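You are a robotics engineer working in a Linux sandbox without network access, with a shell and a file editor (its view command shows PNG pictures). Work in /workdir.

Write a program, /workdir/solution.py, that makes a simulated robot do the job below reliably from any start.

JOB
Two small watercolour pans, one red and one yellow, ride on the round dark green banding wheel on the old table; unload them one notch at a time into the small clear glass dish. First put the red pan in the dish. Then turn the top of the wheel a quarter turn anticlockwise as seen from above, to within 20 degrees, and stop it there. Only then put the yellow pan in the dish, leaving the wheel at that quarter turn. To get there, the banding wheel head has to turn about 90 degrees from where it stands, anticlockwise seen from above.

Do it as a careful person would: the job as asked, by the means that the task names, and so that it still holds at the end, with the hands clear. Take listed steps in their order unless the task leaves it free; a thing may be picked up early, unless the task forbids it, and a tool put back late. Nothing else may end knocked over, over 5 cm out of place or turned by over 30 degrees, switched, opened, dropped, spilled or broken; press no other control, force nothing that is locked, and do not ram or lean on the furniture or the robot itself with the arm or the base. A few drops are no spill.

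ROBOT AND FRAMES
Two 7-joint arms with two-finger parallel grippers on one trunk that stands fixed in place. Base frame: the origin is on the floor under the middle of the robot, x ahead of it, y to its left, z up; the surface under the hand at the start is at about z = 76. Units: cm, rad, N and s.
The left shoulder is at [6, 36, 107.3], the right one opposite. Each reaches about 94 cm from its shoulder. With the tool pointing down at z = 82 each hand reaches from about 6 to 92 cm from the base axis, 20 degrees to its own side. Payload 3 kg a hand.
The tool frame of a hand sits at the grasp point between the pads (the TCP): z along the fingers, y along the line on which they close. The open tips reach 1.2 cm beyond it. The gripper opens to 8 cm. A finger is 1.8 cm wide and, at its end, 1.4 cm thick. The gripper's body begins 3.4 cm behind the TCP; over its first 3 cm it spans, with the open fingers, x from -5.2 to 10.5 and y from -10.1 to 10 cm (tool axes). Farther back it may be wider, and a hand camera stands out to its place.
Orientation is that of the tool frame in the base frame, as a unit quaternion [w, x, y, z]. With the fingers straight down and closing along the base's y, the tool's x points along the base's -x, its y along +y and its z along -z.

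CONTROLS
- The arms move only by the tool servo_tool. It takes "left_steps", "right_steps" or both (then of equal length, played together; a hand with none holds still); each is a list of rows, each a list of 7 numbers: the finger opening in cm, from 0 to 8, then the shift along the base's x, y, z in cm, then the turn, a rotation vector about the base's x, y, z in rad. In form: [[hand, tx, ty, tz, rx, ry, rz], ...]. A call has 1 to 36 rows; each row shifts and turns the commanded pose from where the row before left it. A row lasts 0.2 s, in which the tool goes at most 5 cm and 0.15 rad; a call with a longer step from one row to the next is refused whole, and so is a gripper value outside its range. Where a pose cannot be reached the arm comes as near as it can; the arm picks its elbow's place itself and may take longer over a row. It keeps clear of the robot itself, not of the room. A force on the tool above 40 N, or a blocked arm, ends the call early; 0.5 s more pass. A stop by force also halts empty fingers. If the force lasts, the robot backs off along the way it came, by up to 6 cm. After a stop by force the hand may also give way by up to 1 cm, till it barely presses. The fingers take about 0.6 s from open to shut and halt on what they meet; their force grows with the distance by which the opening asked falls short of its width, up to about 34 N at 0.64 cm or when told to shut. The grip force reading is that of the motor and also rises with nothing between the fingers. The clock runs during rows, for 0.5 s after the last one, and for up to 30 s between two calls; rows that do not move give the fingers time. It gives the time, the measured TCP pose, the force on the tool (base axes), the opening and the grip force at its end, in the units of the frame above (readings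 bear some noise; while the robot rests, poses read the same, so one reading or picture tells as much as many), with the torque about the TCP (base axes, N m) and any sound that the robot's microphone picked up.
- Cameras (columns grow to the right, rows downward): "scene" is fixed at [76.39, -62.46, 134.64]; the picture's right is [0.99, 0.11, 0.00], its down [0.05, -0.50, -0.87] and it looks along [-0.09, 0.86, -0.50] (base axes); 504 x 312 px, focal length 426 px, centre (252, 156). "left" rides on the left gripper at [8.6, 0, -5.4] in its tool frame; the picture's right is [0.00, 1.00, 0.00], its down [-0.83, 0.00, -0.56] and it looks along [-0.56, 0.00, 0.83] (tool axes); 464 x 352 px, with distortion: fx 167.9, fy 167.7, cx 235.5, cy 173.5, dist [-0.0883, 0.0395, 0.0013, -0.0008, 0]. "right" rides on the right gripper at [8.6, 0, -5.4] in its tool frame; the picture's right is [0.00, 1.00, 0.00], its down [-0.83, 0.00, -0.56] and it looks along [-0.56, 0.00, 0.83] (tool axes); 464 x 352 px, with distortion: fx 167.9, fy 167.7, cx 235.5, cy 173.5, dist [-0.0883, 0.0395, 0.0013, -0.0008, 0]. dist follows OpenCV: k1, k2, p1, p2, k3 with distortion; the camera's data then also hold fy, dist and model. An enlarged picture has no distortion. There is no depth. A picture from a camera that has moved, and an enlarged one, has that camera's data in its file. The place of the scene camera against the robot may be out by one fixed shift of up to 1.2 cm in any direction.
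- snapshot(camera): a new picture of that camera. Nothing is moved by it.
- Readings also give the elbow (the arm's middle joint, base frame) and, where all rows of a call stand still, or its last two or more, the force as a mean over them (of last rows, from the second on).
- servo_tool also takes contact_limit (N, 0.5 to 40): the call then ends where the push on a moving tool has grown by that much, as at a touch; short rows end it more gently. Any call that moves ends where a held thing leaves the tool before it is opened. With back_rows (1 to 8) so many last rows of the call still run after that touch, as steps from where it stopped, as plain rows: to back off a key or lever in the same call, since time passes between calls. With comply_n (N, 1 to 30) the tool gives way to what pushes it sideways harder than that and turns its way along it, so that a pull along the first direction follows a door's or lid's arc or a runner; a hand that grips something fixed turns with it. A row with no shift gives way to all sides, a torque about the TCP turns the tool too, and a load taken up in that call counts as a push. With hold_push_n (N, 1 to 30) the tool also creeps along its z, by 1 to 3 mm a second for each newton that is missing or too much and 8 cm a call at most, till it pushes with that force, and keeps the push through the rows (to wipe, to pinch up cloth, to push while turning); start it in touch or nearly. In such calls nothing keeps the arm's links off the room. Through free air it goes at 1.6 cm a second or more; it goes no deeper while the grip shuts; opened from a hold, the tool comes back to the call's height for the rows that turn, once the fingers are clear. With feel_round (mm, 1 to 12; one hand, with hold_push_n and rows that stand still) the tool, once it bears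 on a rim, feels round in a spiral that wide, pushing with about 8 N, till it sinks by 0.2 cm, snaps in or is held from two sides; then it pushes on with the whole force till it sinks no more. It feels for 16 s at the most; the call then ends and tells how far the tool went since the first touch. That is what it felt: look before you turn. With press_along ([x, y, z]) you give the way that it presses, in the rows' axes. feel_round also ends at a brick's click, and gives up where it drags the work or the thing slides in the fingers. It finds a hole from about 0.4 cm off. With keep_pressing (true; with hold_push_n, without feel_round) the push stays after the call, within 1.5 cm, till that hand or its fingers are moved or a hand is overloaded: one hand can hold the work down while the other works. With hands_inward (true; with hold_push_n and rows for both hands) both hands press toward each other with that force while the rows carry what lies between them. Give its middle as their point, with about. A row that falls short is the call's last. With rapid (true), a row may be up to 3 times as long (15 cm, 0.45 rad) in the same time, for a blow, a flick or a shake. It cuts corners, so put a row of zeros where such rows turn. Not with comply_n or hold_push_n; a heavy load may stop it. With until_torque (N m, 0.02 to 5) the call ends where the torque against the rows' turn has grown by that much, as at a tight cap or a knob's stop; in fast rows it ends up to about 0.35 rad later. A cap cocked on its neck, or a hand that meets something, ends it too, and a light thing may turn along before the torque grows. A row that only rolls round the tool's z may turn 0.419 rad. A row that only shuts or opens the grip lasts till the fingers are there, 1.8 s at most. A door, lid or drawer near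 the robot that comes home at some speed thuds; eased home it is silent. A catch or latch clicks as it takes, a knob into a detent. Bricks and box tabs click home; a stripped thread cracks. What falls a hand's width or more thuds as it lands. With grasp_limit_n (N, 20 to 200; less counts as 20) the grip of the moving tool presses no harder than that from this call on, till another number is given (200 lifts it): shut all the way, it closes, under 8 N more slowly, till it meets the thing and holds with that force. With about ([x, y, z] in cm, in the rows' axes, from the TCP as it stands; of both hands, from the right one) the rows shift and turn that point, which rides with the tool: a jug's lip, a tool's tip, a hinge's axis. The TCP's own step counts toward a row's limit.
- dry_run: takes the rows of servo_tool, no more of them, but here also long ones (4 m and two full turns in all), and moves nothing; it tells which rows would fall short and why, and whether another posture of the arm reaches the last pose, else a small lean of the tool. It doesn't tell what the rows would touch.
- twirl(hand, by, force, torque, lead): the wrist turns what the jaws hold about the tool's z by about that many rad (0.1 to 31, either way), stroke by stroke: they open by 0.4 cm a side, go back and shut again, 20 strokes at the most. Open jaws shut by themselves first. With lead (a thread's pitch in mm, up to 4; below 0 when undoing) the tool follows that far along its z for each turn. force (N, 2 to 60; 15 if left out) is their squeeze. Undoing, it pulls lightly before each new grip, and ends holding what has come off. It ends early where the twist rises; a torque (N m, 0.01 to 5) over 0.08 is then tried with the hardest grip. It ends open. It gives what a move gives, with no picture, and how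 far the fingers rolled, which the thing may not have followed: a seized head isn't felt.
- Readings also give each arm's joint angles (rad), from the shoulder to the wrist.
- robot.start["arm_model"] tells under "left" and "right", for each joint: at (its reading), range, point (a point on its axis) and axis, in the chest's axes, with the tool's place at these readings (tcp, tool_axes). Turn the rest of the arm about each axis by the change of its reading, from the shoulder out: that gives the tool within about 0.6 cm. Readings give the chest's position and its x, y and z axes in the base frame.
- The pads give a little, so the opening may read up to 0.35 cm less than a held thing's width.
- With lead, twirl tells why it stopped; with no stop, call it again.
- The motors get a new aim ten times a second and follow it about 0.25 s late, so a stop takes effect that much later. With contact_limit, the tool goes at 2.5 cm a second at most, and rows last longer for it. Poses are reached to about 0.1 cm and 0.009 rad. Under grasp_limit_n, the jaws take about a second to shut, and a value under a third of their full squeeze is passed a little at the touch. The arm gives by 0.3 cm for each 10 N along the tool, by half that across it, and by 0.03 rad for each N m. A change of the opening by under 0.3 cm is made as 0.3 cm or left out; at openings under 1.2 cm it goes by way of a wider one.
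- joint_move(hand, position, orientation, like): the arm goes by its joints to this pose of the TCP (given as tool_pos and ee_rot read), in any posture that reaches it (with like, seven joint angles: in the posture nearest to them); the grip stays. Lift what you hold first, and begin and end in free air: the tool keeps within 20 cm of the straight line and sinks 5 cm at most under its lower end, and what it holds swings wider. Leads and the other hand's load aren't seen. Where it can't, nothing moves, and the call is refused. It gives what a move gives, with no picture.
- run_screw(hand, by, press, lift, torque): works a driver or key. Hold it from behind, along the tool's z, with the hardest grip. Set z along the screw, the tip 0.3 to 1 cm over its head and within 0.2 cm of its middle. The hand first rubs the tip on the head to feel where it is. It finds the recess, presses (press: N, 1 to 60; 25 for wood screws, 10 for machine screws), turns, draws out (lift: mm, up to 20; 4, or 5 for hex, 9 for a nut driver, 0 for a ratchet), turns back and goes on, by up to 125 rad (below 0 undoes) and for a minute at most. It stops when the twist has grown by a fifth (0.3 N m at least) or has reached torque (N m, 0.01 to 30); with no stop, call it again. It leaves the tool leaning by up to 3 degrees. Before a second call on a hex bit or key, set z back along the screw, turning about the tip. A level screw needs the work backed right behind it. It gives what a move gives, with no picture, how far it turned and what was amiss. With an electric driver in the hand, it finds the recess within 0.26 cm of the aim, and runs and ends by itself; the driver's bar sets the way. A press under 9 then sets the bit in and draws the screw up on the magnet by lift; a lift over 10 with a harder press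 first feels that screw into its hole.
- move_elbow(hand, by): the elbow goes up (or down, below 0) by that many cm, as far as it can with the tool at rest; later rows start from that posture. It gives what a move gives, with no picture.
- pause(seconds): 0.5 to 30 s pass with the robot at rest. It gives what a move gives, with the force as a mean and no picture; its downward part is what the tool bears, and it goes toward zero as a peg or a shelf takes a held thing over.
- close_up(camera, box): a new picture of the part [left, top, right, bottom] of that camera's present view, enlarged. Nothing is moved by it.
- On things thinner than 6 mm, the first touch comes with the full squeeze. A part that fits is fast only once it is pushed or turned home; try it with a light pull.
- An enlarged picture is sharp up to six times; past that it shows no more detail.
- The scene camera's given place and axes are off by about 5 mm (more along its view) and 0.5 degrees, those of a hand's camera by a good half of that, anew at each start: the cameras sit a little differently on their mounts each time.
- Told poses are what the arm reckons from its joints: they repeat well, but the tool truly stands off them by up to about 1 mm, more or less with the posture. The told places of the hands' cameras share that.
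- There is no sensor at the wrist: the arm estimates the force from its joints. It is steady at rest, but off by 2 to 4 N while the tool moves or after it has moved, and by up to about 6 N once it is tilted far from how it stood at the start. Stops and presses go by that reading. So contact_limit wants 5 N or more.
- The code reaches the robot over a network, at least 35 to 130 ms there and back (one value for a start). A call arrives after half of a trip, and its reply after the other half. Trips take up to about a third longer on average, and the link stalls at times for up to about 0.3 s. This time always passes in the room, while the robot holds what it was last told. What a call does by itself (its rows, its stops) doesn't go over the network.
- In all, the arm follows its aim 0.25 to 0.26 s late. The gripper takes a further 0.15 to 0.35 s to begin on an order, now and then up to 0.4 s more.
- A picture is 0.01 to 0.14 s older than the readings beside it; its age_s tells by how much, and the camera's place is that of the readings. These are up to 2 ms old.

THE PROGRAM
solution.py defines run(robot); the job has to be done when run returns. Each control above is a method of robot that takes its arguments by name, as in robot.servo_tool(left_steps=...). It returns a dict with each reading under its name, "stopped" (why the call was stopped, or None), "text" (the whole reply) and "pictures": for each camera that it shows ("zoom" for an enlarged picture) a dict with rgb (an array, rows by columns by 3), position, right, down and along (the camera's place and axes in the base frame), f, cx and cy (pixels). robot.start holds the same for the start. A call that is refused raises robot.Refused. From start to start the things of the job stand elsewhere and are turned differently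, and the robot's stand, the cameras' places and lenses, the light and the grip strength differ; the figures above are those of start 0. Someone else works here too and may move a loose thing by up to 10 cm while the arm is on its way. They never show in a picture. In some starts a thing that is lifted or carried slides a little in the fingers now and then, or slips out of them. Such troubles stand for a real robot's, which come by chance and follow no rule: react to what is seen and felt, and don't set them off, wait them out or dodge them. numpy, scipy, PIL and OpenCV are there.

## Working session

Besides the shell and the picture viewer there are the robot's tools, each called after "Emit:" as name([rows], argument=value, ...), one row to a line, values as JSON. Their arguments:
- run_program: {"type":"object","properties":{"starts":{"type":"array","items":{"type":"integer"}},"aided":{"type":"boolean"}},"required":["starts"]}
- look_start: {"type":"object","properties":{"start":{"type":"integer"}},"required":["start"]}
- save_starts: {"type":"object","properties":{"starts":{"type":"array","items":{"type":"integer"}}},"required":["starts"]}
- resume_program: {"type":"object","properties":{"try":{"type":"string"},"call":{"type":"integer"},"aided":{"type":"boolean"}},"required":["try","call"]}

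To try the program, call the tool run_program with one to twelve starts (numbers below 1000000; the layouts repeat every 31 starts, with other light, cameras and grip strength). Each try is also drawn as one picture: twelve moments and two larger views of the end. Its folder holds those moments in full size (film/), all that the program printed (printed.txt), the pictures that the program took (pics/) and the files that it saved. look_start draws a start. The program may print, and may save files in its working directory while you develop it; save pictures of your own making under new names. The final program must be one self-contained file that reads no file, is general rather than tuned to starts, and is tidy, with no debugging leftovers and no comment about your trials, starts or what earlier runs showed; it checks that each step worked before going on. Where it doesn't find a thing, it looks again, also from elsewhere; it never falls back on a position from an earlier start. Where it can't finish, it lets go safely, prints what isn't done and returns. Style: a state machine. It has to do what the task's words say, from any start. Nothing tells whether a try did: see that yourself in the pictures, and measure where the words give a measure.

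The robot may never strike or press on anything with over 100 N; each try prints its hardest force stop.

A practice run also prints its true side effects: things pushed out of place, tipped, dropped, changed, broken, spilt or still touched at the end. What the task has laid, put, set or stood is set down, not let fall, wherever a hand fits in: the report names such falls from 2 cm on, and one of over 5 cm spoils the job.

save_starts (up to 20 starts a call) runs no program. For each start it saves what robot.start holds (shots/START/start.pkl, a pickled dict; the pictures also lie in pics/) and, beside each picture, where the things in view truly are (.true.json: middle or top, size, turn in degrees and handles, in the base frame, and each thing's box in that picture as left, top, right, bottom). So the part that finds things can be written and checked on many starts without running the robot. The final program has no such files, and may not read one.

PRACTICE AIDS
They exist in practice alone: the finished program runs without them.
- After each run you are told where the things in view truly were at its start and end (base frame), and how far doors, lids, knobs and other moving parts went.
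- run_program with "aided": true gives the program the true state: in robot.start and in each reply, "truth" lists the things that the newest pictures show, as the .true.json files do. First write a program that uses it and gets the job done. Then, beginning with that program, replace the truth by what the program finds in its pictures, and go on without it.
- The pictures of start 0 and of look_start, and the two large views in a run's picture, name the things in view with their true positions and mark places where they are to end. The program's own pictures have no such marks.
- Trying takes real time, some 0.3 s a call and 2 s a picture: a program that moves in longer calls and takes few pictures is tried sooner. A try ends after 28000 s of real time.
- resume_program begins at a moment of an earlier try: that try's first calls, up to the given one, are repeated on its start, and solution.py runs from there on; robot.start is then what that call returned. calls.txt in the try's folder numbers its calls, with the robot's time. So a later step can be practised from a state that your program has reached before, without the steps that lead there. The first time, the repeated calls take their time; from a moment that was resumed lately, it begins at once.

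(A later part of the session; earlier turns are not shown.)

Emit:
run_program(starts=[200,201,202,203,204,205,206,207,208,209,210,211], aided=false)

```text
start 200: the program ran to its end; ended at 121 s after 67 calls; force stops 0; side effects: none; picture: runs/018_start200/film.png
truly, at the start (base frame, cm): watercolour pan middle [81.1, 16.0, 85.5], turned 19.0 degrees; small glass dish middle [70.1, -3.7, 78.1], turned -86.0 degrees; banding wheel head middle [87.0, 13.0, 84.3], turned to 0.0 degrees (shut 0.0, open 360.0); watercolour pan middle [88.0, 20.0, 85.5], turned -175.0 degrees; dried flower bunch middle [99.1, -25.1, 99.9], turned 180.0 degrees; grey urn middle [98.1, -25.0, 89.7], turned 180.0 degrees
truly, at the end (base frame, cm): watercolour pan middle [71.7, -3.7, 77.1], turned -1.0 degrees; small glass dish middle [70.1, -3.7, 78.1], turned -86.0 degrees; banding wheel head middle [87.0, 13.0, 84.3], turned to 89.9 degrees (shut 0.0, open 360.0); watercolour pan middle [68.5, -3.6, 77.1], turned -91.0 degrees; paper strip middle [36.0, -69.8, 80.0], its own corners [[48.9, -65.3, 80.1], [22.9, -65.8, 80.1], [23.0, -74.3, 80.1], [49.0, -73.8, 80.0]], 100% lying open
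truly, parts that move: banding wheel head turns from 0 (shut) to 360 (open) degrees: 0 at the start, -0.2 to 89.9 on the way, 89.9 at the end; far table drawer slides from 0 (shut) to 312 (open) mm: 0 at the start, 0 to 0 on the way, 0 at the end; near table drawer slides from 0 (shut) to 312 (open) mm: 0 at the start, 0 to 0 on the way, 0 at the end
Both pans are in the dish; the wheel is turned by 90 degrees.

start 201: the program ran to its end; ended at 122 s after 67 calls; force stops 0; side effects: none; picture: runs/018_start201/film.png
truly, at the start (base frame, cm): watercolour pan middle [77.1, 10.0, 85.5], turned -64.0 degrees; small glass dish middle [65.3, -6.5, 78.1], turned 165.0 degrees; banding wheel head middle [82.0, 13.0, 84.3], turned to 0.0 degrees (shut 0.0, open 360.0); watercolour pan middle [82.1, 16.3, 85.5], turned -75.0 degrees; tall beaded vase middle [86.3, 39.0, 97.5], turned 180.0 degrees; terracotta vase middle [79.8, 53.0, 95.3], turned 180.0 degrees; dried flower bunch middle [94.1, -25.1, 99.9], turned 180.0 degrees; grey urn middle [93.1, -25.0, 89.7], turned 180.0 degrees; banding wheel middle [82.0, 13.0, 79.1], turned 180.0 degrees
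truly, at the end (base frame, cm): watercolour pan middle [66.5, -7.7, 77.1], turned -45.0 degrees; small glass dish middle [65.3, -6.5, 78.1], turned 165.0 degrees; banding wheel head middle [82.0, 13.0, 84.3], turned to 86.4 degrees (shut 0.0, open 360.0); watercolour pan middle [64.6, -5.7, 77.1], turned -45.0 degrees; terracotta vase middle [79.8, 53.0, 95.3], turned 180.0 degrees
truly, parts that move: banding wheel head turns from 0 (shut) to 360 (open) degrees: 0 at the start, -1 to 88.7 on the way, 86.4 at the end
Both pans are in the dish; the wheel is turned by 87 degrees.

start 202: the program ran to its end; ended at 135 s after 70 calls; force stops 0; side effects: none; picture: runs/018_start202/film.png
truly, at the start (base frame, cm): watercolour pan middle [82.6, 6.1, 85.5], turned 81.0 degrees; small glass dish middle [66.8, -15.0, 78.1], turned -42.0 degrees; banding wheel head middle [87.0, 8.0, 84.3], turned to 0.0 degrees (shut 0.0, open 360.0); watercolour pan middle [90.9, 8.4, 85.5], turned 122.0 degrees; terracotta vase middle [84.8, 48.0, 95.3], turned 180.0 degrees; tall beaded vase middle [91.3, 34.0, 97.5], turned 180.0 degrees; slim vase middle [79.4, 56.5, 88.2], turned 180.0 degrees
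truly, at the end (base frame, cm): watercolour pan middle [67.9, -16.2, 77.1], turned 53.0 degrees; small glass dish middle [66.7, -15.0, 78.1], turned -41.0 degrees; banding wheel head middle [87.0, 8.0, 84.3], turned to 88.2 degrees (shut 0.0, open 360.0); watercolour pan middle [65.0, -13.7, 77.1], turned 141.0 degrees
truly, parts that move: banding wheel head turns from 0 (shut) to 360 (open) degrees: 0 at the start, -0.8 to 88.8 on the way, 88.2 at the end; far table drawer slides from 0 (shut) to 312 (open) mm: 0 at the start, 0 to 0 on the way, 0 at the end; near table drawer slides from 0 (shut) to 312 (open) mm: 0 at the start, 0 to 0 on the way, 0 at the end
Both pans are in the dish; the wheel is turned by 88 degrees.

start 203: the program ran to its end; ended at 128 s after 70 calls; force stops 0; side effects: none; picture: runs/018_start203/film.png
truly, at the start (base frame, cm): watercolour pan middle [84.4, 13.8, 85.5], turned 152.0 degrees; small glass dish middle [70.8, -9.8, 78.1], turned -113.0 degrees; banding wheel head middle [87.0, 13.0, 84.3], turned to 0.0 degrees (shut 0.0, open 360.0); watercolour pan middle [92.1, 12.2, 85.5], turned 63.0 degrees; tall beaded vase middle [91.3, 39.0, 97.5], turned 180.0 degrees; terracotta vase middle [84.8, 53.0, 95.3], turned 180.0 degrees; banding wheel middle [87.0, 13.0, 79.1], turned 180.0 degrees; slim vase middle [79.4, 61.5, 88.2], turned 180.0 degrees
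truly, at the end (base frame, cm): watercolour pan middle [71.6, -10.7, 77.1], turned 136.0 degrees; small glass dish middle [70.6, -9.8, 78.1], turned -111.0 degrees; banding wheel head middle [87.0, 13.0, 84.3], turned to 90.6 degrees (shut 0.0, open 360.0); watercolour pan middle [69.4, -8.4, 77.1], turned 137.0 degrees; paper strip middle [36.0, -69.8, 80.0], its own corners [[48.9, -65.3, 80.1], [22.9, -65.8, 80.1], [23.0, -74.3, 80.1], [49.0, -73.8, 80.0]], 100% lying open
truly, parts that move: banding wheel head turns from 0 (shut) to 360 (open) degrees: 0 at the start, -0.8 to 90.9 on the way, 90.6 at the end; far table drawer slides from 0 (shut) to 312 (open) mm: 0 at the start, 0 to 0 on the way, 0 at the end; near table drawer slides from 0 (shut) to 312 (open) mm: 0 at the start, 0 to 0 on the way, 0 at the end
Both pans are in the dish; the wheel is turned by 90 degrees.

start 204: the program ran to its end; ended at 119 s after 65 calls; force stops 0; side effects: none; picture: runs/018_start204/film.png
truly, at the start (base frame, cm): watercolour pan middle [78.0, 8.6, 85.5], turned -63.0 degrees; small glass dish middle [62.4, -5.2, 78.1], turned 93.0 degrees; banding wheel head middle [82.0, 13.0, 84.3], turned to 0.0 degrees (shut 0.0, open 360.0); watercolour pan middle [85.7, 11.6, 85.5], turned 17.0 degrees; tall beaded vase middle [86.3, 39.0, 97.5], turned 180.0 degrees; terracotta vase middle [79.8, 53.0, 95.3], turned 180.0 degrees; slim vase middle [74.4, 61.5, 88.2], turned 180.0 degrees; dried flower bunch middle [94.1, -25.1, 99.9], turned 180.0 degrees; banding wheel middle [82.0, 13.0, 79.1], turned 180.0 degrees; grey urn middle [93.1, -25.0, 89.7], turned 180.0 degrees
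truly, at the end (base frame, cm): watercolour pan middle [63.6, -6.5, 77.1], turned -46.0 degrees; small glass dish middle [62.4, -5.2, 78.1], turned 93.0 degrees; banding wheel head middle [82.0, 13.0, 84.3], turned to 88.5 degrees (shut 0.0, open 360.0); watercolour pan middle [61.4, -4.0, 77.1], turned 44.0 degrees; terracotta vase middle [79.8, 53.0, 95.3], turned 180.0 degrees
truly, parts that move: banding wheel head turns from 0 (shut) to 360 (open) degrees: 0 at the start, -0.7 to 89.5 on the way, 88.5 at the end; far table drawer slides from 0 (shut) to 312 (open) mm: 0 at the start, 0 to 0 on the way, 0 at the end
Both pans are in the dish; the wheel is turned by 89 degrees.

start 205: the program ran to its end; ended at 131 s after 70 calls; force stops 0; side effects: none; picture: runs/018_start205/film.png
truly, at the start (base frame, cm): watercolour pan middle [79.6, 8.5, 85.5], turned -132.0 degrees; small glass dish middle [67.3, -9.5, 78.1], turned 70.0 degrees; banding wheel head middle [82.0, 13.0, 84.3], turned to 0.0 degrees (shut 0.0, open 360.0); watercolour pan middle [88.6, 11.8, 85.5], turned -86.0 degrees; tall beaded vase middle [86.3, 39.0, 97.5], turned 180.0 degrees; terracotta vase middle [79.8, 53.0, 95.3], turned 180.0 degrees; banding wheel middle [82.0, 13.0, 79.1], turned 180.0 degrees; slim vase middle [74.4, 61.5, 88.2], turned 180.0 degrees; near table drawer middle [74.5, 41.5, 67.7], slid to 0.0 (shut 0.0, open 31.2); dried flower bunch middle [94.1, -25.1, 99.9], turned 180.0 degrees; grey urn middle [93.1, -25.0, 89.7], turned 180.0 degrees
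truly, at the end (base frame, cm): watercolour pan middle [68.6, -10.6, 77.1], turned -137.0 degrees; small glass dish middle [67.3, -9.4, 78.1], turned 69.0 degrees; banding wheel head middle [82.0, 13.0, 84.3], turned to 87.2 degrees (shut 0.0, open 360.0); watercolour pan middle [66.3, -8.1, 77.1], turned -48.0 degrees; terracotta vase middle [79.8, 53.0, 95.3], turned 180.0 degrees
truly, parts that move: banding wheel head turns from 0 (shut) to 360 (open) degrees: 0 at the start, -0.3 to 87.8 on the way, 87.2 at the end; near table drawer slides from 0 (shut) to 312 (open) mm: 0 at the start, 0 to 0 on the way, 0 at the end
Both pans are in the dish; the wheel is turned by 88 degrees.

start 206: the program ran to its end; ended at 118 s after 65 calls; force stops 0; side effects: none; picture: runs/018_start206/film.png
truly, at the start (base frame, cm): watercolour pan middle [82.2, 8.0, 85.5], turned -90.0 degrees; small glass dish middle [71.0, -14.3, 78.1], turned 51.0 degrees; banding wheel head middle [87.0, 8.0, 84.3], turned to 0.0 degrees (shut 0.0, open 360.0); watercolour pan middle [92.5, 9.9, 85.5], turned 20.0 degrees; dried flower bunch middle [99.1, -30.1, 99.9], turned 180.0 degrees; grey urn middle [98.1, -30.0, 89.7], turned 180.0 degrees
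truly, at the end (base frame, cm): watercolour pan middle [72.2, -15.5, 77.1], turned -138.0 degrees; small glass dish middle [71.0, -14.3, 78.1], turned 51.0 degrees; banding wheel head middle [87.0, 8.0, 84.3], turned to 89.2 degrees (shut 0.0, open 360.0); watercolour pan middle [70.1, -12.9, 77.1], turned 41.0 degrees
truly, parts that move: banding wheel head turns from 0 (shut) to 360 (open) degrees: 0 at the start, -0.2 to 90 on the way, 89.2 at the end; far table drawer slides from 0 (shut) to 312 (open) mm: 0 at the start, 0 to 0 on the way, 0 at the end; near table drawer slides from 0 (shut) to 312 (open) mm: 0 at the start, 0 to 0 on the way, 0 at the end
Both pans are in the dish; the wheel is turned by 89 degrees.

start 207: the program ran to its end; ended at 121 s after 65 calls; force stops 0; side effects: none; picture: runs/018_start207/film.png
truly, at the start (base frame, cm): watercolour pan middle [77.2, 13.0, 85.5], turned -90.0 degrees; small glass dish middle [69.9, -9.2, 78.1], turned 80.0 degrees; banding wheel head middle [82.0, 13.0, 84.3], turned to 0.0 degrees (shut 0.0, open 360.0); watercolour pan middle [88.8, 14.6, 85.5], turned -175.0 degrees; terracotta vase middle [79.8, 53.0, 95.3], turned 180.0 degrees; tall beaded vase middle [86.3, 39.0, 97.5], turned 180.0 degrees; dried flower bunch middle [94.1, -25.1, 99.9], turned 180.0 degrees; grey urn middle [93.1, -25.0, 89.7], turned 180.0 degrees; slim vase middle [74.4, 61.5, 88.2], turned 180.0 degrees
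truly, at the end (base frame, cm): watercolour pan middle [71.1, -10.3, 77.1], turned -136.0 degrees; small glass dish middle [69.9, -9.2, 78.1], turned 80.0 degrees; banding wheel head middle [82.0, 13.0, 84.3], turned to 88.6 degrees (shut 0.0, open 360.0); watercolour pan middle [68.7, -8.0, 77.1], turned -137.0 degrees; terracotta vase middle [79.8, 53.0, 95.3], turned 180.0 degrees
truly, parts that move: banding wheel head turns from 0 (shut) to 360 (open) degrees: 0 at the start, -0.7 to 89 on the way, 88.6 at the end
Both pans are in the dish; the wheel is turned by 89 degrees.

start 208: the program ran to its end; ended at 117 s after 66 calls; force stops 0; side effects: none; picture: runs/018_start208/film.png
truly, at the start (base frame, cm): watercolour pan middle [76.5, 13.4, 85.5], turned -172.0 degrees; small glass dish middle [67.9, -10.1, 78.1], turned -19.0 degrees; banding wheel head middle [82.0, 18.0, 84.3], turned to 0.0 degrees (shut 0.0, open 360.0); watercolour pan middle [86.3, 15.2, 85.5], turned 55.0 degrees; dried flower bunch middle [94.1, -20.1, 99.9], turned 180.0 degrees; tall beaded vase middle [86.3, 44.0, 97.5], turned 180.0 degrees; grey urn middle [93.1, -20.0, 89.7], turned 180.0 degrees; terracotta vase middle [79.8, 58.0, 95.3], turned 180.0 degrees; banding wheel middle [82.0, 18.0, 79.1], turned 180.0 degrees; slim vase middle [74.4, 66.5, 88.2], turned 180.0 degrees
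truly, at the end (base frame, cm): watercolour pan middle [69.4, -11.0, 77.1], turned 153.0 degrees; small glass dish middle [67.9, -10.2, 78.1], turned -19.0 degrees; banding wheel head middle [82.0, 18.0, 84.3], turned to 88.4 degrees (shut 0.0, open 360.0); watercolour pan middle [66.9, -9.7, 77.1], turned 153.0 degrees; paper strip middle [31.0, -64.8, 80.0], its own corners [[43.9, -60.3, 80.1], [17.9, -60.8, 80.1], [18.0, -69.3, 80.1], [44.0, -68.8, 80.0]], 100% lying open
truly, parts that move: banding wheel head turns from 0 (shut) to 360 (open) degrees: 0 at the start, -0.9 to 89.1 on the way, 88.4 at the end
Both pans are in the dish; the wheel is turned by 89 degrees.

start 209: the program ran to its end; ended at 117 s after 66 calls; force stops 0; side effects: none; picture: runs/018_start209/film.png
truly, at the start (base frame, cm): watercolour pan middle [77.4, 14.3, 85.5], turned 45.0 degrees; small glass dish middle [71.0, -8.8, 78.1], turned -126.0 degrees; banding wheel head middle [82.0, 18.0, 84.3], turned to 0.0 degrees (shut 0.0, open 360.0); watercolour pan middle [83.7, 19.8, 85.5], turned -166.0 degrees; tall beaded vase middle [86.3, 44.0, 97.5], turned 180.0 degrees; dried flower bunch middle [94.1, -20.1, 99.9], turned 180.0 degrees; terracotta vase middle [79.8, 58.0, 95.3], turned 180.0 degrees; banding wheel middle [82.0, 18.0, 79.1], turned 180.0 degrees
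truly, at the end (base frame, cm): watercolour pan middle [72.2, -10.0, 77.1], turned 45.0 degrees; small glass dish middle [71.0, -8.8, 78.1], turned -126.0 degrees; banding wheel head middle [82.0, 18.0, 84.3], turned to 89.0 degrees (shut 0.0, open 360.0); watercolour pan middle [69.9, -7.6, 77.1], turned -134.0 degrees; paper strip middle [31.0, -64.8, 80.0], its own corners [[43.9, -60.3, 80.1], [17.9, -60.8, 80.1], [18.0, -69.3, 80.1], [44.0, -68.8, 80.0]], 100% lying open
truly, parts that move: banding wheel head turns from 0 (shut) to 360 (open) degrees: 0 at the start, 0 to 90.3 on the way, 89 at the end; far table drawer slides from 0 (shut) to 312 (open) mm: 0 at the start, 0 to 0 on the way, 0 at the end; near table drawer slides from 0 (shut) to 312 (open) mm: 0 at the start, 0 to 0 on the way, 0 at the end
Both pans are in the dish; the wheel is turned by 89 degrees.

start 210: the program ran to its end; ended at 130 s after 71 calls; force stops 0; side effects: none; picture: runs/018_start210/film.png
truly, at the start (base frame, cm): watercolour pan middle [83.2, 10.4, 85.5], turned -14.0 degrees; small glass dish middle [72.2, -11.0, 78.1], turned 104.0 degrees; banding wheel head middle [87.0, 13.0, 84.3], turned to 0.0 degrees (shut 0.0, open 360.0); watercolour pan middle [89.3, 15.5, 85.5], turned -114.0 degrees; dried flower bunch middle [99.1, -25.1, 99.9], turned 180.0 degrees; grey urn middle [98.1, -25.0, 89.7], turned 180.0 degrees; terracotta vase middle [84.8, 53.0, 95.3], turned 180.0 degrees; tall beaded vase middle [91.3, 39.0, 97.5], turned 180.0 degrees
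truly, at the end (base frame, cm): watercolour pan middle [73.5, -11.6, 77.1], turned -24.0 degrees; small glass dish middle [72.2, -11.0, 78.1], turned 104.0 degrees; banding wheel head middle [87.0, 13.0, 84.3], turned to 88.7 degrees (shut 0.0, open 360.0); watercolour pan middle [70.9, -10.5, 77.1], turned -25.0 degrees; paper strip middle [36.0, -69.8, 80.0], its own corners [[48.9, -65.3, 80.1], [22.9, -65.8, 80.1], [23.0, -74.3, 80.1], [49.0, -73.8, 80.0]], 100% lying open
truly, parts that move: banding wheel head turns from 0 (shut) to 360 (open) degrees: 0 at the start, -0.7 to 89.8 on the way, 88.7 at the end; far table drawer slides from 0 (shut) to 312 (open) mm: 0 at the start, 0 to 0 on the way, 0 at the end; near table drawer slides from 0 (shut) to 312 (open) mm: 0 at the start, 0 to 0 on the way, 0 at the end
Both pans are in the dish; the wheel is turned by 88 degrees.

start 211: the program ran to its end; ended at 118 s after 65 calls; force stops 0; side effects: none; picture: runs/018_start211/film.png
truly, at the start (base frame, cm): watercolour pan middle [79.5, 15.8, 85.5], turned -104.0 degrees; small glass dish middle [66.9, -8.5, 78.1], turned -171.0 degrees; banding wheel head middle [82.0, 13.0, 84.3], turned to 0.0 degrees (shut 0.0, open 360.0); watercolour pan middle [88.5, 12.3, 85.5], turned 126.0 degrees; tall beaded vase middle [86.3, 39.0, 97.5], turned 180.0 degrees; terracotta vase middle [79.8, 53.0, 95.3], turned 180.0 degrees; banding wheel middle [82.0, 13.0, 79.1], turned 180.0 degrees; dried flower bunch middle [94.1, -25.1, 99.9], turned 180.0 degrees
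truly, at the end (base frame, cm): watercolour pan middle [67.8, -9.8, 77.1], turned -135.0 degrees; small glass dish middle [66.8, -8.5, 78.1], turned -169.0 degrees; banding wheel head middle [82.0, 13.0, 84.3], turned to 88.7 degrees (shut 0.0, open 360.0); watercolour pan middle [65.4, -7.4, 77.1], turned 135.0 degrees; terracotta vase middle [79.8, 53.0, 95.3], turned 180.0 degrees
truly, parts that move: banding wheel head turns from 0 (shut) to 360 (open) degrees: 0 at the start, -0.5 to 89.5 on the way, 88.7 at the end; near table drawer slides from 0 (shut) to 312 (open) mm: 0 at the start, 0 to 0 on the way, 0 at the end
Both pans are in the dish; the wheel is turned by 88 degrees.
```

View /workdir/runs/018_start201/film.png

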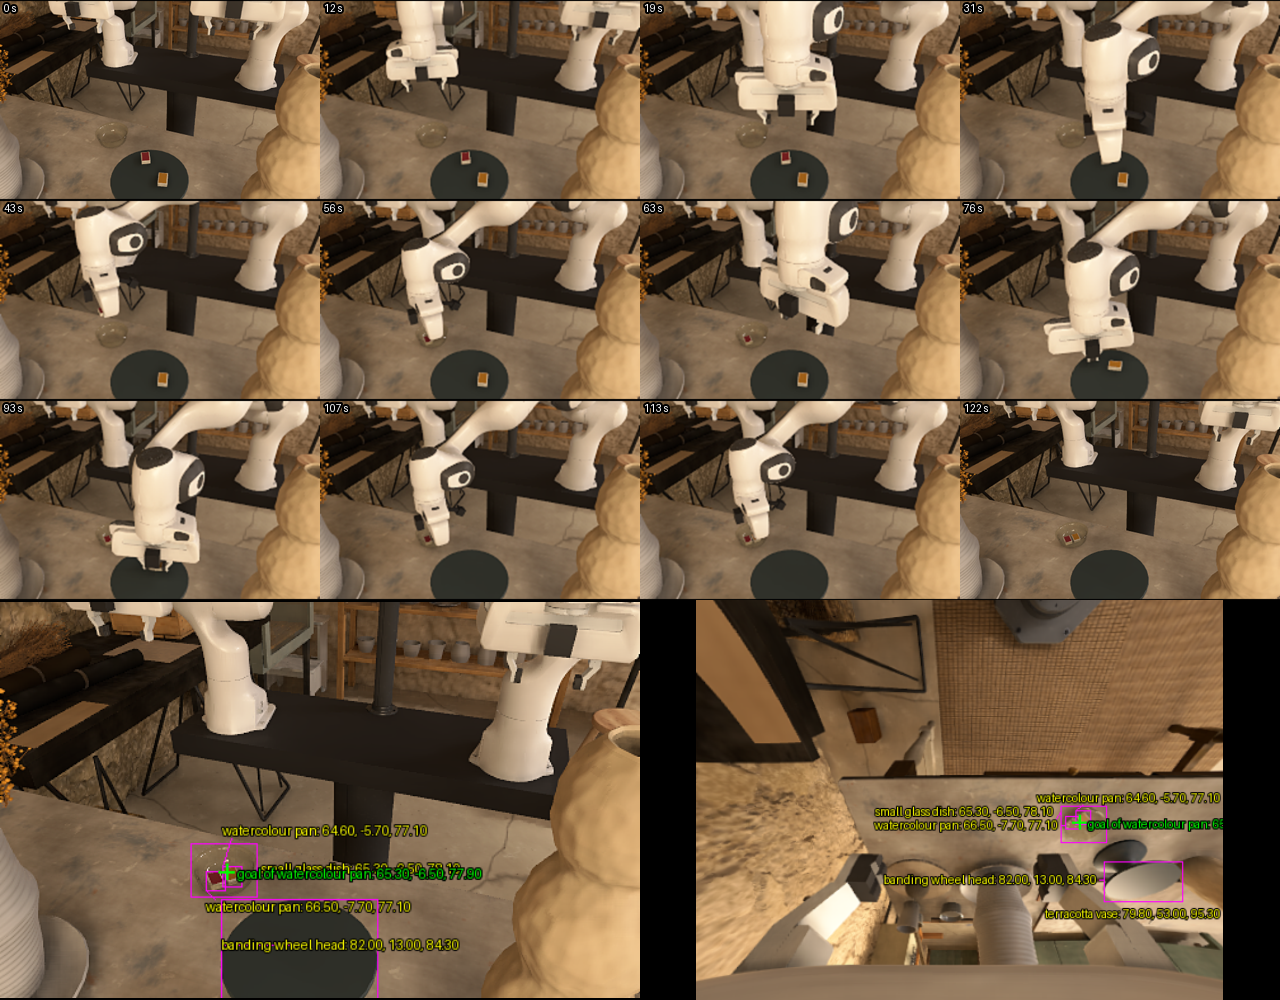

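```bash
cd /workdir && cp solution.py /workdir/final_v2.py.bak && cat runs/018_start201/printed.txt && ls runs/018_start201 && head -80 runs/018_start201/calls.txt | cut -c1-150
```

```text
Both pans are in the dish; the wheel is turned by 87 degrees.
calls.txt
film
film.png
pics
printed.txt
solution.py
1 2.8 s servo_tool
2 5.8 s servo_tool
3 5.8 s close_up
4 9.2 s servo_tool
5 9.3 s close_up
6 11.7 s servo_tool
7 11.8 s close_up
8 14.8 s servo_tool
9 19.0 s servo_tool
10 19.1 s close_up
11 22.5 s servo_tool
12 22.8 s close_up
13 25.0 s servo_tool
14 25.1 s close_up
15 26.4 s servo_tool
16 26.5 s close_up
17 30.8 s servo_tool
18 30.9 s close_up
19 33.5 s servo_tool
20 34.5 s servo_tool
21 36.2 s servo_tool
22 38.6 s servo_tool
23 42.8 s servo_tool
24 42.9 s close_up
25 44.5 s servo_tool
26 47.1 s servo_tool
27 47.2 s close_up
28 50.2 s servo_tool
29 52.0 s servo_tool
30 52.8 s servo_tool
31 54.3 s servo_tool
32 56.4 s servo_tool
33 58.8 s servo_tool
34 59.9 s servo_tool
35 60.0 s close_up
36 63.1 s servo_tool
37 63.2 s close_up
38 66.0 s servo_tool
39 66.9 s servo_tool
40 66.9 s close_up
41 70.3 s servo_tool
42 71.6 s servo_tool
43 76.4 s servo_tool
44 78.6 s servo_tool
45 81.2 s servo_tool
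46 81.3 s close_up
47 86.7 s servo_tool
48 86.8 s close_up
49 89.4 s servo_tool
50 91.2 s servo_tool
51 92.9 s servo_tool
52 95.3 s servo_tool
53 99.6 s servo_tool
54 99.7 s close_up
55 101.1 s servo_tool
56 103.7 s servo_tool
57 103.8 s close_up
58 107.0 s servo_tool
59 108.8 s servo_tool
60 109.5 s servo_tool
61 111.1 s servo_tool
62 113.1 s servo_tool
63 115.5 s servo_tool
64 116.6 s servo_tool
65 116.7 s close_up
66 117.9 s servo_tool
67 121.5 s servo_tool
```

Emit:
run_program(starts=[212,213,214,215,216,217,218,219,220,221], aided=false)

```text
start 212: the program ran to its end; ended at 115 s after 65 calls; force stops 0; side effects: none; picture: runs/019_start212/film.png
truly, at the start (base frame, cm): watercolour pan middle [75.3, 11.5, 85.5], turned -43.0 degrees; small glass dish middle [67.5, -7.2, 78.1], turned -46.0 degrees; banding wheel head middle [82.0, 13.0, 84.3], turned to 0.0 degrees (shut 0.0, open 360.0); watercolour pan middle [85.2, 14.3, 85.5], turned 44.0 degrees; dried flower bunch middle [94.1, -25.1, 99.9], turned 180.0 degrees; tall beaded vase middle [86.3, 39.0, 97.5], turned 180.0 degrees; terracotta vase middle [79.8, 53.0, 95.3], turned 180.0 degrees; grey urn middle [93.1, -25.0, 89.7], turned 180.0 degrees; slim vase middle [74.4, 61.5, 88.2], turned 180.0 degrees
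truly, at the end (base frame, cm): watercolour pan middle [68.8, -8.5, 77.1], turned -45.0 degrees; small glass dish middle [67.5, -7.2, 78.1], turned -46.0 degrees; banding wheel head middle [82.0, 13.0, 84.3], turned to 88.3 degrees (shut 0.0, open 360.0); watercolour pan middle [66.7, -6.3, 77.1], turned 134.0 degrees; terracotta vase middle [79.8, 53.0, 95.3], turned 180.0 degrees
truly, parts that move: banding wheel head turns from 0 (shut) to 360 (open) degrees: 0 at the start, -1.2 to 88.7 on the way, 88.3 at the end
Both pans are in the dish; the wheel is turned by 88 degrees.

start 213: the program ran to its end; ended at 137 s after 70 calls; force stops 0; side effects: none; picture: runs/019_start213/film.png
truly, at the start (base frame, cm): watercolour pan middle [76.8, 10.2, 85.5], turned 34.0 degrees; small glass dish middle [73.5, -2.1, 78.1], turned -103.0 degrees; banding wheel head middle [82.0, 13.0, 84.3], turned to 0.0 degrees (shut 0.0, open 360.0); watercolour pan middle [83.1, 19.7, 85.5], turned -172.0 degrees; dried flower bunch middle [94.1, -25.1, 99.9], turned 180.0 degrees; grey urn middle [93.1, -25.0, 89.7], turned 180.0 degrees; terracotta vase middle [79.8, 53.0, 95.3], turned 180.0 degrees; tall beaded vase middle [86.3, 39.0, 97.5], turned 180.0 degrees; far table drawer middle [74.5, -7.5, 67.7], slid to 0.0 (shut 0.0, open 31.2)
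truly, at the end (base frame, cm): watercolour pan middle [74.8, -1.5, 77.1], turned 26.0 degrees; small glass dish middle [73.5, -2.1, 78.1], turned -103.0 degrees; banding wheel head middle [82.0, 13.0, 84.3], turned to 89.2 degrees (shut 0.0, open 360.0); watercolour pan middle [72.0, -2.7, 77.1], turned -71.0 degrees; terracotta vase middle [79.8, 53.0, 95.3], turned 180.0 degrees
truly, parts that move: banding wheel head turns from 0 (shut) to 360 (open) degrees: 0 at the start, -0.2 to 90 on the way, 89.2 at the end; far table drawer slides from 0 (shut) to 312 (open) mm: 0 at the start, 0 to 0 on the way, 0 at the end; near table drawer slides from 0 (shut) to 312 (open) mm: 0 at the start, 0 to 0 on the way, 0 at the end
Both pans are in the dish; the wheel is turned by 89 degrees.

start 214: the program ran to its end; ended at 121 s after 67 calls; force stops 0; side effects: none; picture: runs/019_start214/film.png
truly, at the start (base frame, cm): watercolour pan middle [78.2, 6.9, 85.5], turned -22.0 degrees; small glass dish middle [64.6, -5.7, 78.1], turned -26.0 degrees; banding wheel head middle [82.0, 13.0, 84.3], turned to 0.0 degrees (shut 0.0, open 360.0); watercolour pan middle [85.8, 13.7, 85.5], turned -168.0 degrees; dried flower bunch middle [94.1, -25.1, 99.9], turned 180.0 degrees; grey urn middle [93.1, -25.0, 89.7], turned 180.0 degrees; tall beaded vase middle [86.3, 39.0, 97.5], turned 180.0 degrees; terracotta vase middle [79.8, 53.0, 95.3], turned 180.0 degrees
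truly, at the end (base frame, cm): watercolour pan middle [65.7, -6.9, 77.1], turned -45.0 degrees; small glass dish middle [64.6, -5.7, 78.1], turned -26.0 degrees; banding wheel head middle [82.0, 13.0, 84.3], turned to 90.9 degrees (shut 0.0, open 360.0); watercolour pan middle [63.3, -4.5, 77.1], turned -136.0 degrees; terracotta vase middle [79.8, 53.0, 95.3], turned 180.0 degrees
truly, parts that move: banding wheel head turns from 0 (shut) to 360 (open) degrees: 0 at the start, -1 to 91.3 on the way, 90.9 at the end
Both pans are in the dish; the wheel is turned by 91 degrees.

start 215: the program ran to its end; ended at 123 s after 66 calls; force stops 0; side effects: none; picture: runs/019_start215/film.png
truly, at the start (base frame, cm): watercolour pan middle [80.2, 14.2, 85.5], turned -27.0 degrees; small glass dish middle [71.0, -1.4, 78.1], turned 7.0 degrees; banding wheel head middle [82.0, 18.0, 84.3], turned to 0.0 degrees (shut 0.0, open 360.0); watercolour pan middle [84.7, 19.6, 85.5], turned 140.0 degrees; dried flower bunch middle [94.1, -20.1, 99.9], turned 180.0 degrees; grey urn middle [93.1, -20.0, 89.7], turned 180.0 degrees
truly, at the end (base frame, cm): watercolour pan middle [72.7, -1.4, 77.1], turned 0.0 degrees; small glass dish middle [71.0, -1.4, 78.1], turned 7.0 degrees; banding wheel head middle [82.0, 18.0, 84.3], turned to 90.0 degrees (shut 0.0, open 360.0); watercolour pan middle [69.6, -1.4, 77.1], turned -89.0 degrees; paper strip middle [31.0, -64.8, 80.0], its own corners [[43.9, -60.3, 80.1], [17.9, -60.8, 80.1], [18.0, -69.3, 80.1], [44.0, -68.8, 80.0]], 100% lying open
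truly, parts that move: banding wheel head turns from 0 (shut) to 360 (open) degrees: 0 at the start, -0.3 to 91.2 on the way, 90 at the end; far table drawer slides from 0 (shut) to 312 (open) mm: 0 at the start, 0 to 0 on the way, 0 at the end; near table drawer slides from 0 (shut) to 312 (open) mm: 0 at the start, 0 to 0 on the way, 0 at the end
Both pans are in the dish; the wheel is turned by 90 degrees.

start 216: the program ran to its end; ended at 126 s after 66 calls; force stops 0; side effects: none; picture: runs/019_start216/film.png
truly, at the start (base frame, cm): watercolour pan middle [78.3, 13.1, 85.5], turned -53.0 degrees; small glass dish middle [71.6, 1.2, 78.1], turned -41.0 degrees; banding wheel head middle [82.0, 18.0, 84.3], turned to 0.0 degrees (shut 0.0, open 360.0); watercolour pan middle [85.9, 17.0, 85.5], turned 176.0 degrees; tall beaded vase middle [86.3, 44.0, 97.5], turned 180.0 degrees; terracotta vase middle [79.8, 58.0, 95.3], turned 180.0 degrees; dried flower bunch middle [94.1, -20.1, 99.9], turned 180.0 degrees; grey urn middle [93.1, -20.0, 89.7], turned 180.0 degrees; slim vase middle [74.4, 66.5, 88.2], turned 180.0 degrees; far table drawer middle [74.5, -2.5, 67.7], slid to 0.0 (shut 0.0, open 31.2); banding wheel middle [82.0, 18.0, 79.1], turned 180.0 degrees
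truly, at the end (base frame, cm): watercolour pan middle [72.3, -0.3, 77.1], turned -56.0 degrees; small glass dish middle [71.3, 1.1, 78.1], turned -39.0 degrees; banding wheel head middle [82.0, 18.0, 84.3], turned to 87.9 degrees (shut 0.0, open 360.0); watercolour pan middle [70.3, 2.3, 77.1], turned -148.0 degrees; paper strip middle [31.0, -64.8, 80.0], its own corners [[43.9, -60.3, 80.1], [17.9, -60.8, 80.1], [18.0, -69.3, 80.1], [44.0, -68.8, 80.0]], 100% lying open
truly, parts that move: banding wheel head turns from 0 (shut) to 360 (open) degrees: 0 at the start, -0.4 to 88.5 on the way, 87.9 at the end; far table drawer slides from 0 (shut) to 312 (open) mm: 0 at the start, 0 to 0 on the way, 0 at the end
Both pans are in the dish; the wheel is turned by 87 degrees.

start 217: the program ran to its end; ended at 205 s after 104 calls; force stops 0; side effects: none; picture: runs/019_start217/film.png
truly, at the start (base frame, cm): watercolour pan middle [84.7, 7.7, 85.5], turned 163.0 degrees; small glass dish middle [84.2, -3.6, 78.1], turned 37.0 degrees; banding wheel head middle [87.0, 13.0, 84.3], turned to 0.0 degrees (shut 0.0, open 360.0); watercolour pan middle [87.0, 18.4, 85.5], turned 174.0 degrees; terracotta vase middle [84.8, 53.0, 95.3], turned -180.0 degrees; tall beaded vase middle [91.3, 39.0, 97.5], turned -180.0 degrees
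truly, at the end (base frame, cm): watercolour pan middle [85.4, -2.1, 77.1], turned 134.0 degrees; small glass dish middle [84.2, -3.2, 78.1], turned 35.0 degrees; banding wheel head middle [87.0, 13.0, 84.3], turned to 90.4 degrees (shut 0.0, open 360.0); watercolour pan middle [82.8, -4.1, 77.1], turned -139.0 degrees; paper strip middle [36.0, -69.8, 80.0], its own corners [[48.9, -65.3, 80.1], [22.9, -65.8, 80.1], [23.1, -74.3, 80.1], [49.1, -73.8, 80.0]], 100% lying open
truly, parts that move: banding wheel head turns from 0 (shut) to 360 (open) degrees: 0 at the start, -0.6 to 90.4 on the way, 90.4 at the end; far table drawer slides from 0 (shut) to 312 (open) mm: 0 at the start, 0 to 0 on the way, 0 at the end; near table drawer slides from 0 (shut) to 312 (open) mm: 0 at the start, 0 to 0 on the way, 0 at the end
Both pans are in the dish; the wheel is turned by 89 degrees.

start 218: the program ran to its end; ended at 133 s after 76 calls; force stops 0; side effects: none; picture: runs/019_start218/film.png
truly, at the start (base frame, cm): watercolour pan middle [77.1, 8.7, 85.5], turned 152.0 degrees; small glass dish middle [71.6, -17.2, 78.1], turned 126.0 degrees; banding wheel head middle [82.0, 13.0, 84.3], turned to 0.0 degrees (shut 0.0, open 360.0); watercolour pan middle [85.5, 7.4, 85.5], turned 113.0 degrees; tall beaded vase middle [86.3, 39.0, 97.5], turned 180.0 degrees; dried flower bunch middle [94.1, -25.1, 99.9], turned 180.0 degrees; terracotta vase middle [79.8, 53.0, 95.3], turned 180.0 degrees; grey urn middle [93.1, -25.0, 89.7], turned 180.0 degrees
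truly, at the end (base frame, cm): watercolour pan middle [72.8, -18.0, 77.1], turned 150.0 degrees; small glass dish middle [71.5, -17.2, 78.1], turned 125.0 degrees; banding wheel head middle [82.0, 13.0, 84.3], turned to 87.5 degrees (shut 0.0, open 360.0); watercolour pan middle [70.1, -16.3, 77.1], turned 152.0 degrees; terracotta vase middle [79.8, 53.0, 95.3], turned 180.0 degrees
truly, parts that move: banding wheel head turns from 0 (shut) to 360 (open) degrees: 0 at the start, 0 to 90.8 on the way, 87.5 at the end
Both pans are in the dish; the wheel is turned by 90 degrees.

start 219: the program ran to its end; ended at 130 s after 69 calls; force stops 0; side effects: none; picture: runs/019_start219/film.png
truly, at the start (base frame, cm): watercolour pan middle [84.9, 8.9, 85.5], turned -115.0 degrees; small glass dish middle [68.8, -16.4, 78.1], turned 78.0 degrees; banding wheel head middle [87.0, 8.0, 84.3], turned to 0.0 degrees (shut 0.0, open 360.0); watercolour pan middle [91.6, 7.7, 85.5], turned -172.0 degrees; terracotta vase middle [84.8, 48.0, 95.3], turned 180.0 degrees; tall beaded vase middle [91.3, 34.0, 97.5], turned 180.0 degrees; slim vase middle [79.4, 56.5, 88.2], turned 180.0 degrees; dried flower bunch middle [99.1, -30.1, 99.9], turned 180.0 degrees
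truly, at the end (base frame, cm): watercolour pan middle [69.9, -17.6, 77.1], turned -130.0 degrees; small glass dish middle [68.8, -16.4, 78.1], turned 78.0 degrees; banding wheel head middle [87.0, 8.0, 84.3], turned to 88.3 degrees (shut 0.0, open 360.0); watercolour pan middle [67.6, -15.4, 77.1], turned -129.0 degrees
truly, parts that move: banding wheel head turns from 0 (shut) to 360 (open) degrees: 0 at the start, -0.7 to 89.5 on the way, 88.3 at the end; far table drawer slides from 0 (shut) to 312 (open) mm: 0 at the start, 0 to 0 on the way, 0 at the end; near table drawer slides from 0 (shut) to 312 (open) mm: 0 at the start, 0 to 0 on the way, 0 at the end
Both pans are in the dish; the wheel is turned by 88 degrees.

start 220: the program ran to its end; ended at 117 s after 65 calls; force stops 0; side effects: none; picture: runs/019_start220/film.png
truly, at the start (base frame, cm): watercolour pan middle [76.6, 12.5, 85.5], turned 159.0 degrees; small glass dish middle [64.3, -3.3, 78.1], turned -178.0 degrees; banding wheel head middle [82.0, 13.0, 84.3], turned to 0.0 degrees (shut 0.0, open 360.0); watercolour pan middle [79.0, 17.6, 85.5], turned -157.0 degrees; tall beaded vase middle [86.3, 39.0, 97.5], turned 180.0 degrees; terracotta vase middle [79.8, 53.0, 95.3], turned 180.0 degrees; dried flower bunch middle [94.1, -25.1, 99.9], turned 180.0 degrees; slim vase middle [74.4, 61.5, 88.2], turned 180.0 degrees; grey urn middle [93.1, -25.0, 89.7], turned 180.0 degrees; banding wheel middle [82.0, 13.0, 79.1], turned 180.0 degrees
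truly, at the end (base frame, cm): watercolour pan middle [65.4, -4.4, 77.1], turned 137.0 degrees; small glass dish middle [64.2, -3.2, 78.1], turned -177.0 degrees; banding wheel head middle [82.0, 13.0, 84.3], turned to 89.0 degrees (shut 0.0, open 360.0); watercolour pan middle [63.1, -2.3, 77.1], turned -43.0 degrees; terracotta vase middle [79.8, 53.0, 95.3], turned 180.0 degrees
truly, parts that move: banding wheel head turns from 0 (shut) to 360 (open) degrees: 0 at the start, -0.9 to 89.6 on the way, 89 at the end
Both pans are in the dish; the wheel is turned by 90 degrees.

start 221: the program ran to its end; ended at 123 s after 66 calls; force stops 0; side effects: none; picture: runs/019_start221/film.png
truly, at the start (base frame, cm): watercolour pan middle [81.4, 15.7, 85.5], turned -37.0 degrees; small glass dish middle [68.4, -4.0, 78.1], turned 64.0 degrees; banding wheel head middle [87.0, 18.0, 84.3], turned to 0.0 degrees (shut 0.0, open 360.0); watercolour pan middle [87.0, 23.0, 85.5], turned 168.0 degrees; terracotta vase middle [84.8, 58.0, 95.3], turned 180.0 degrees; tall beaded vase middle [91.3, 44.0, 97.5], turned 180.0 degrees; slim vase middle [79.4, 66.5, 88.2], turned 180.0 degrees; dried flower bunch middle [99.1, -20.1, 99.9], turned 180.0 degrees
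truly, at the end (base frame, cm): watercolour pan middle [69.9, -5.2, 77.1], turned -33.0 degrees; small glass dish middle [68.4, -4.1, 78.1], turned 63.0 degrees; banding wheel head middle [87.0, 18.0, 84.3], turned to 90.4 degrees (shut 0.0, open 360.0); watercolour pan middle [67.1, -3.4, 77.1], turned -122.0 degrees; paper strip middle [36.0, -64.8, 80.0], its own corners [[48.9, -60.3, 80.1], [22.9, -60.8, 80.1], [23.0, -69.3, 80.1], [49.0, -68.8, 80.0]], 100% lying open
truly, parts that move: banding wheel head turns from 0 (shut) to 360 (open) degrees: 0 at the start, -0.3 to 91 on the way, 90.4 at the end; far table drawer slides from 0 (shut) to 312 (open) mm: 0 at the start, 0 to 0 on the way, 0 at the end; near table drawer slides from 0 (shut) to 312 (open) mm: 0 at the start, 0 to 0 on the way, 0 at the end
Both pans are in the dish; the wheel is turned by 90 degrees.
```

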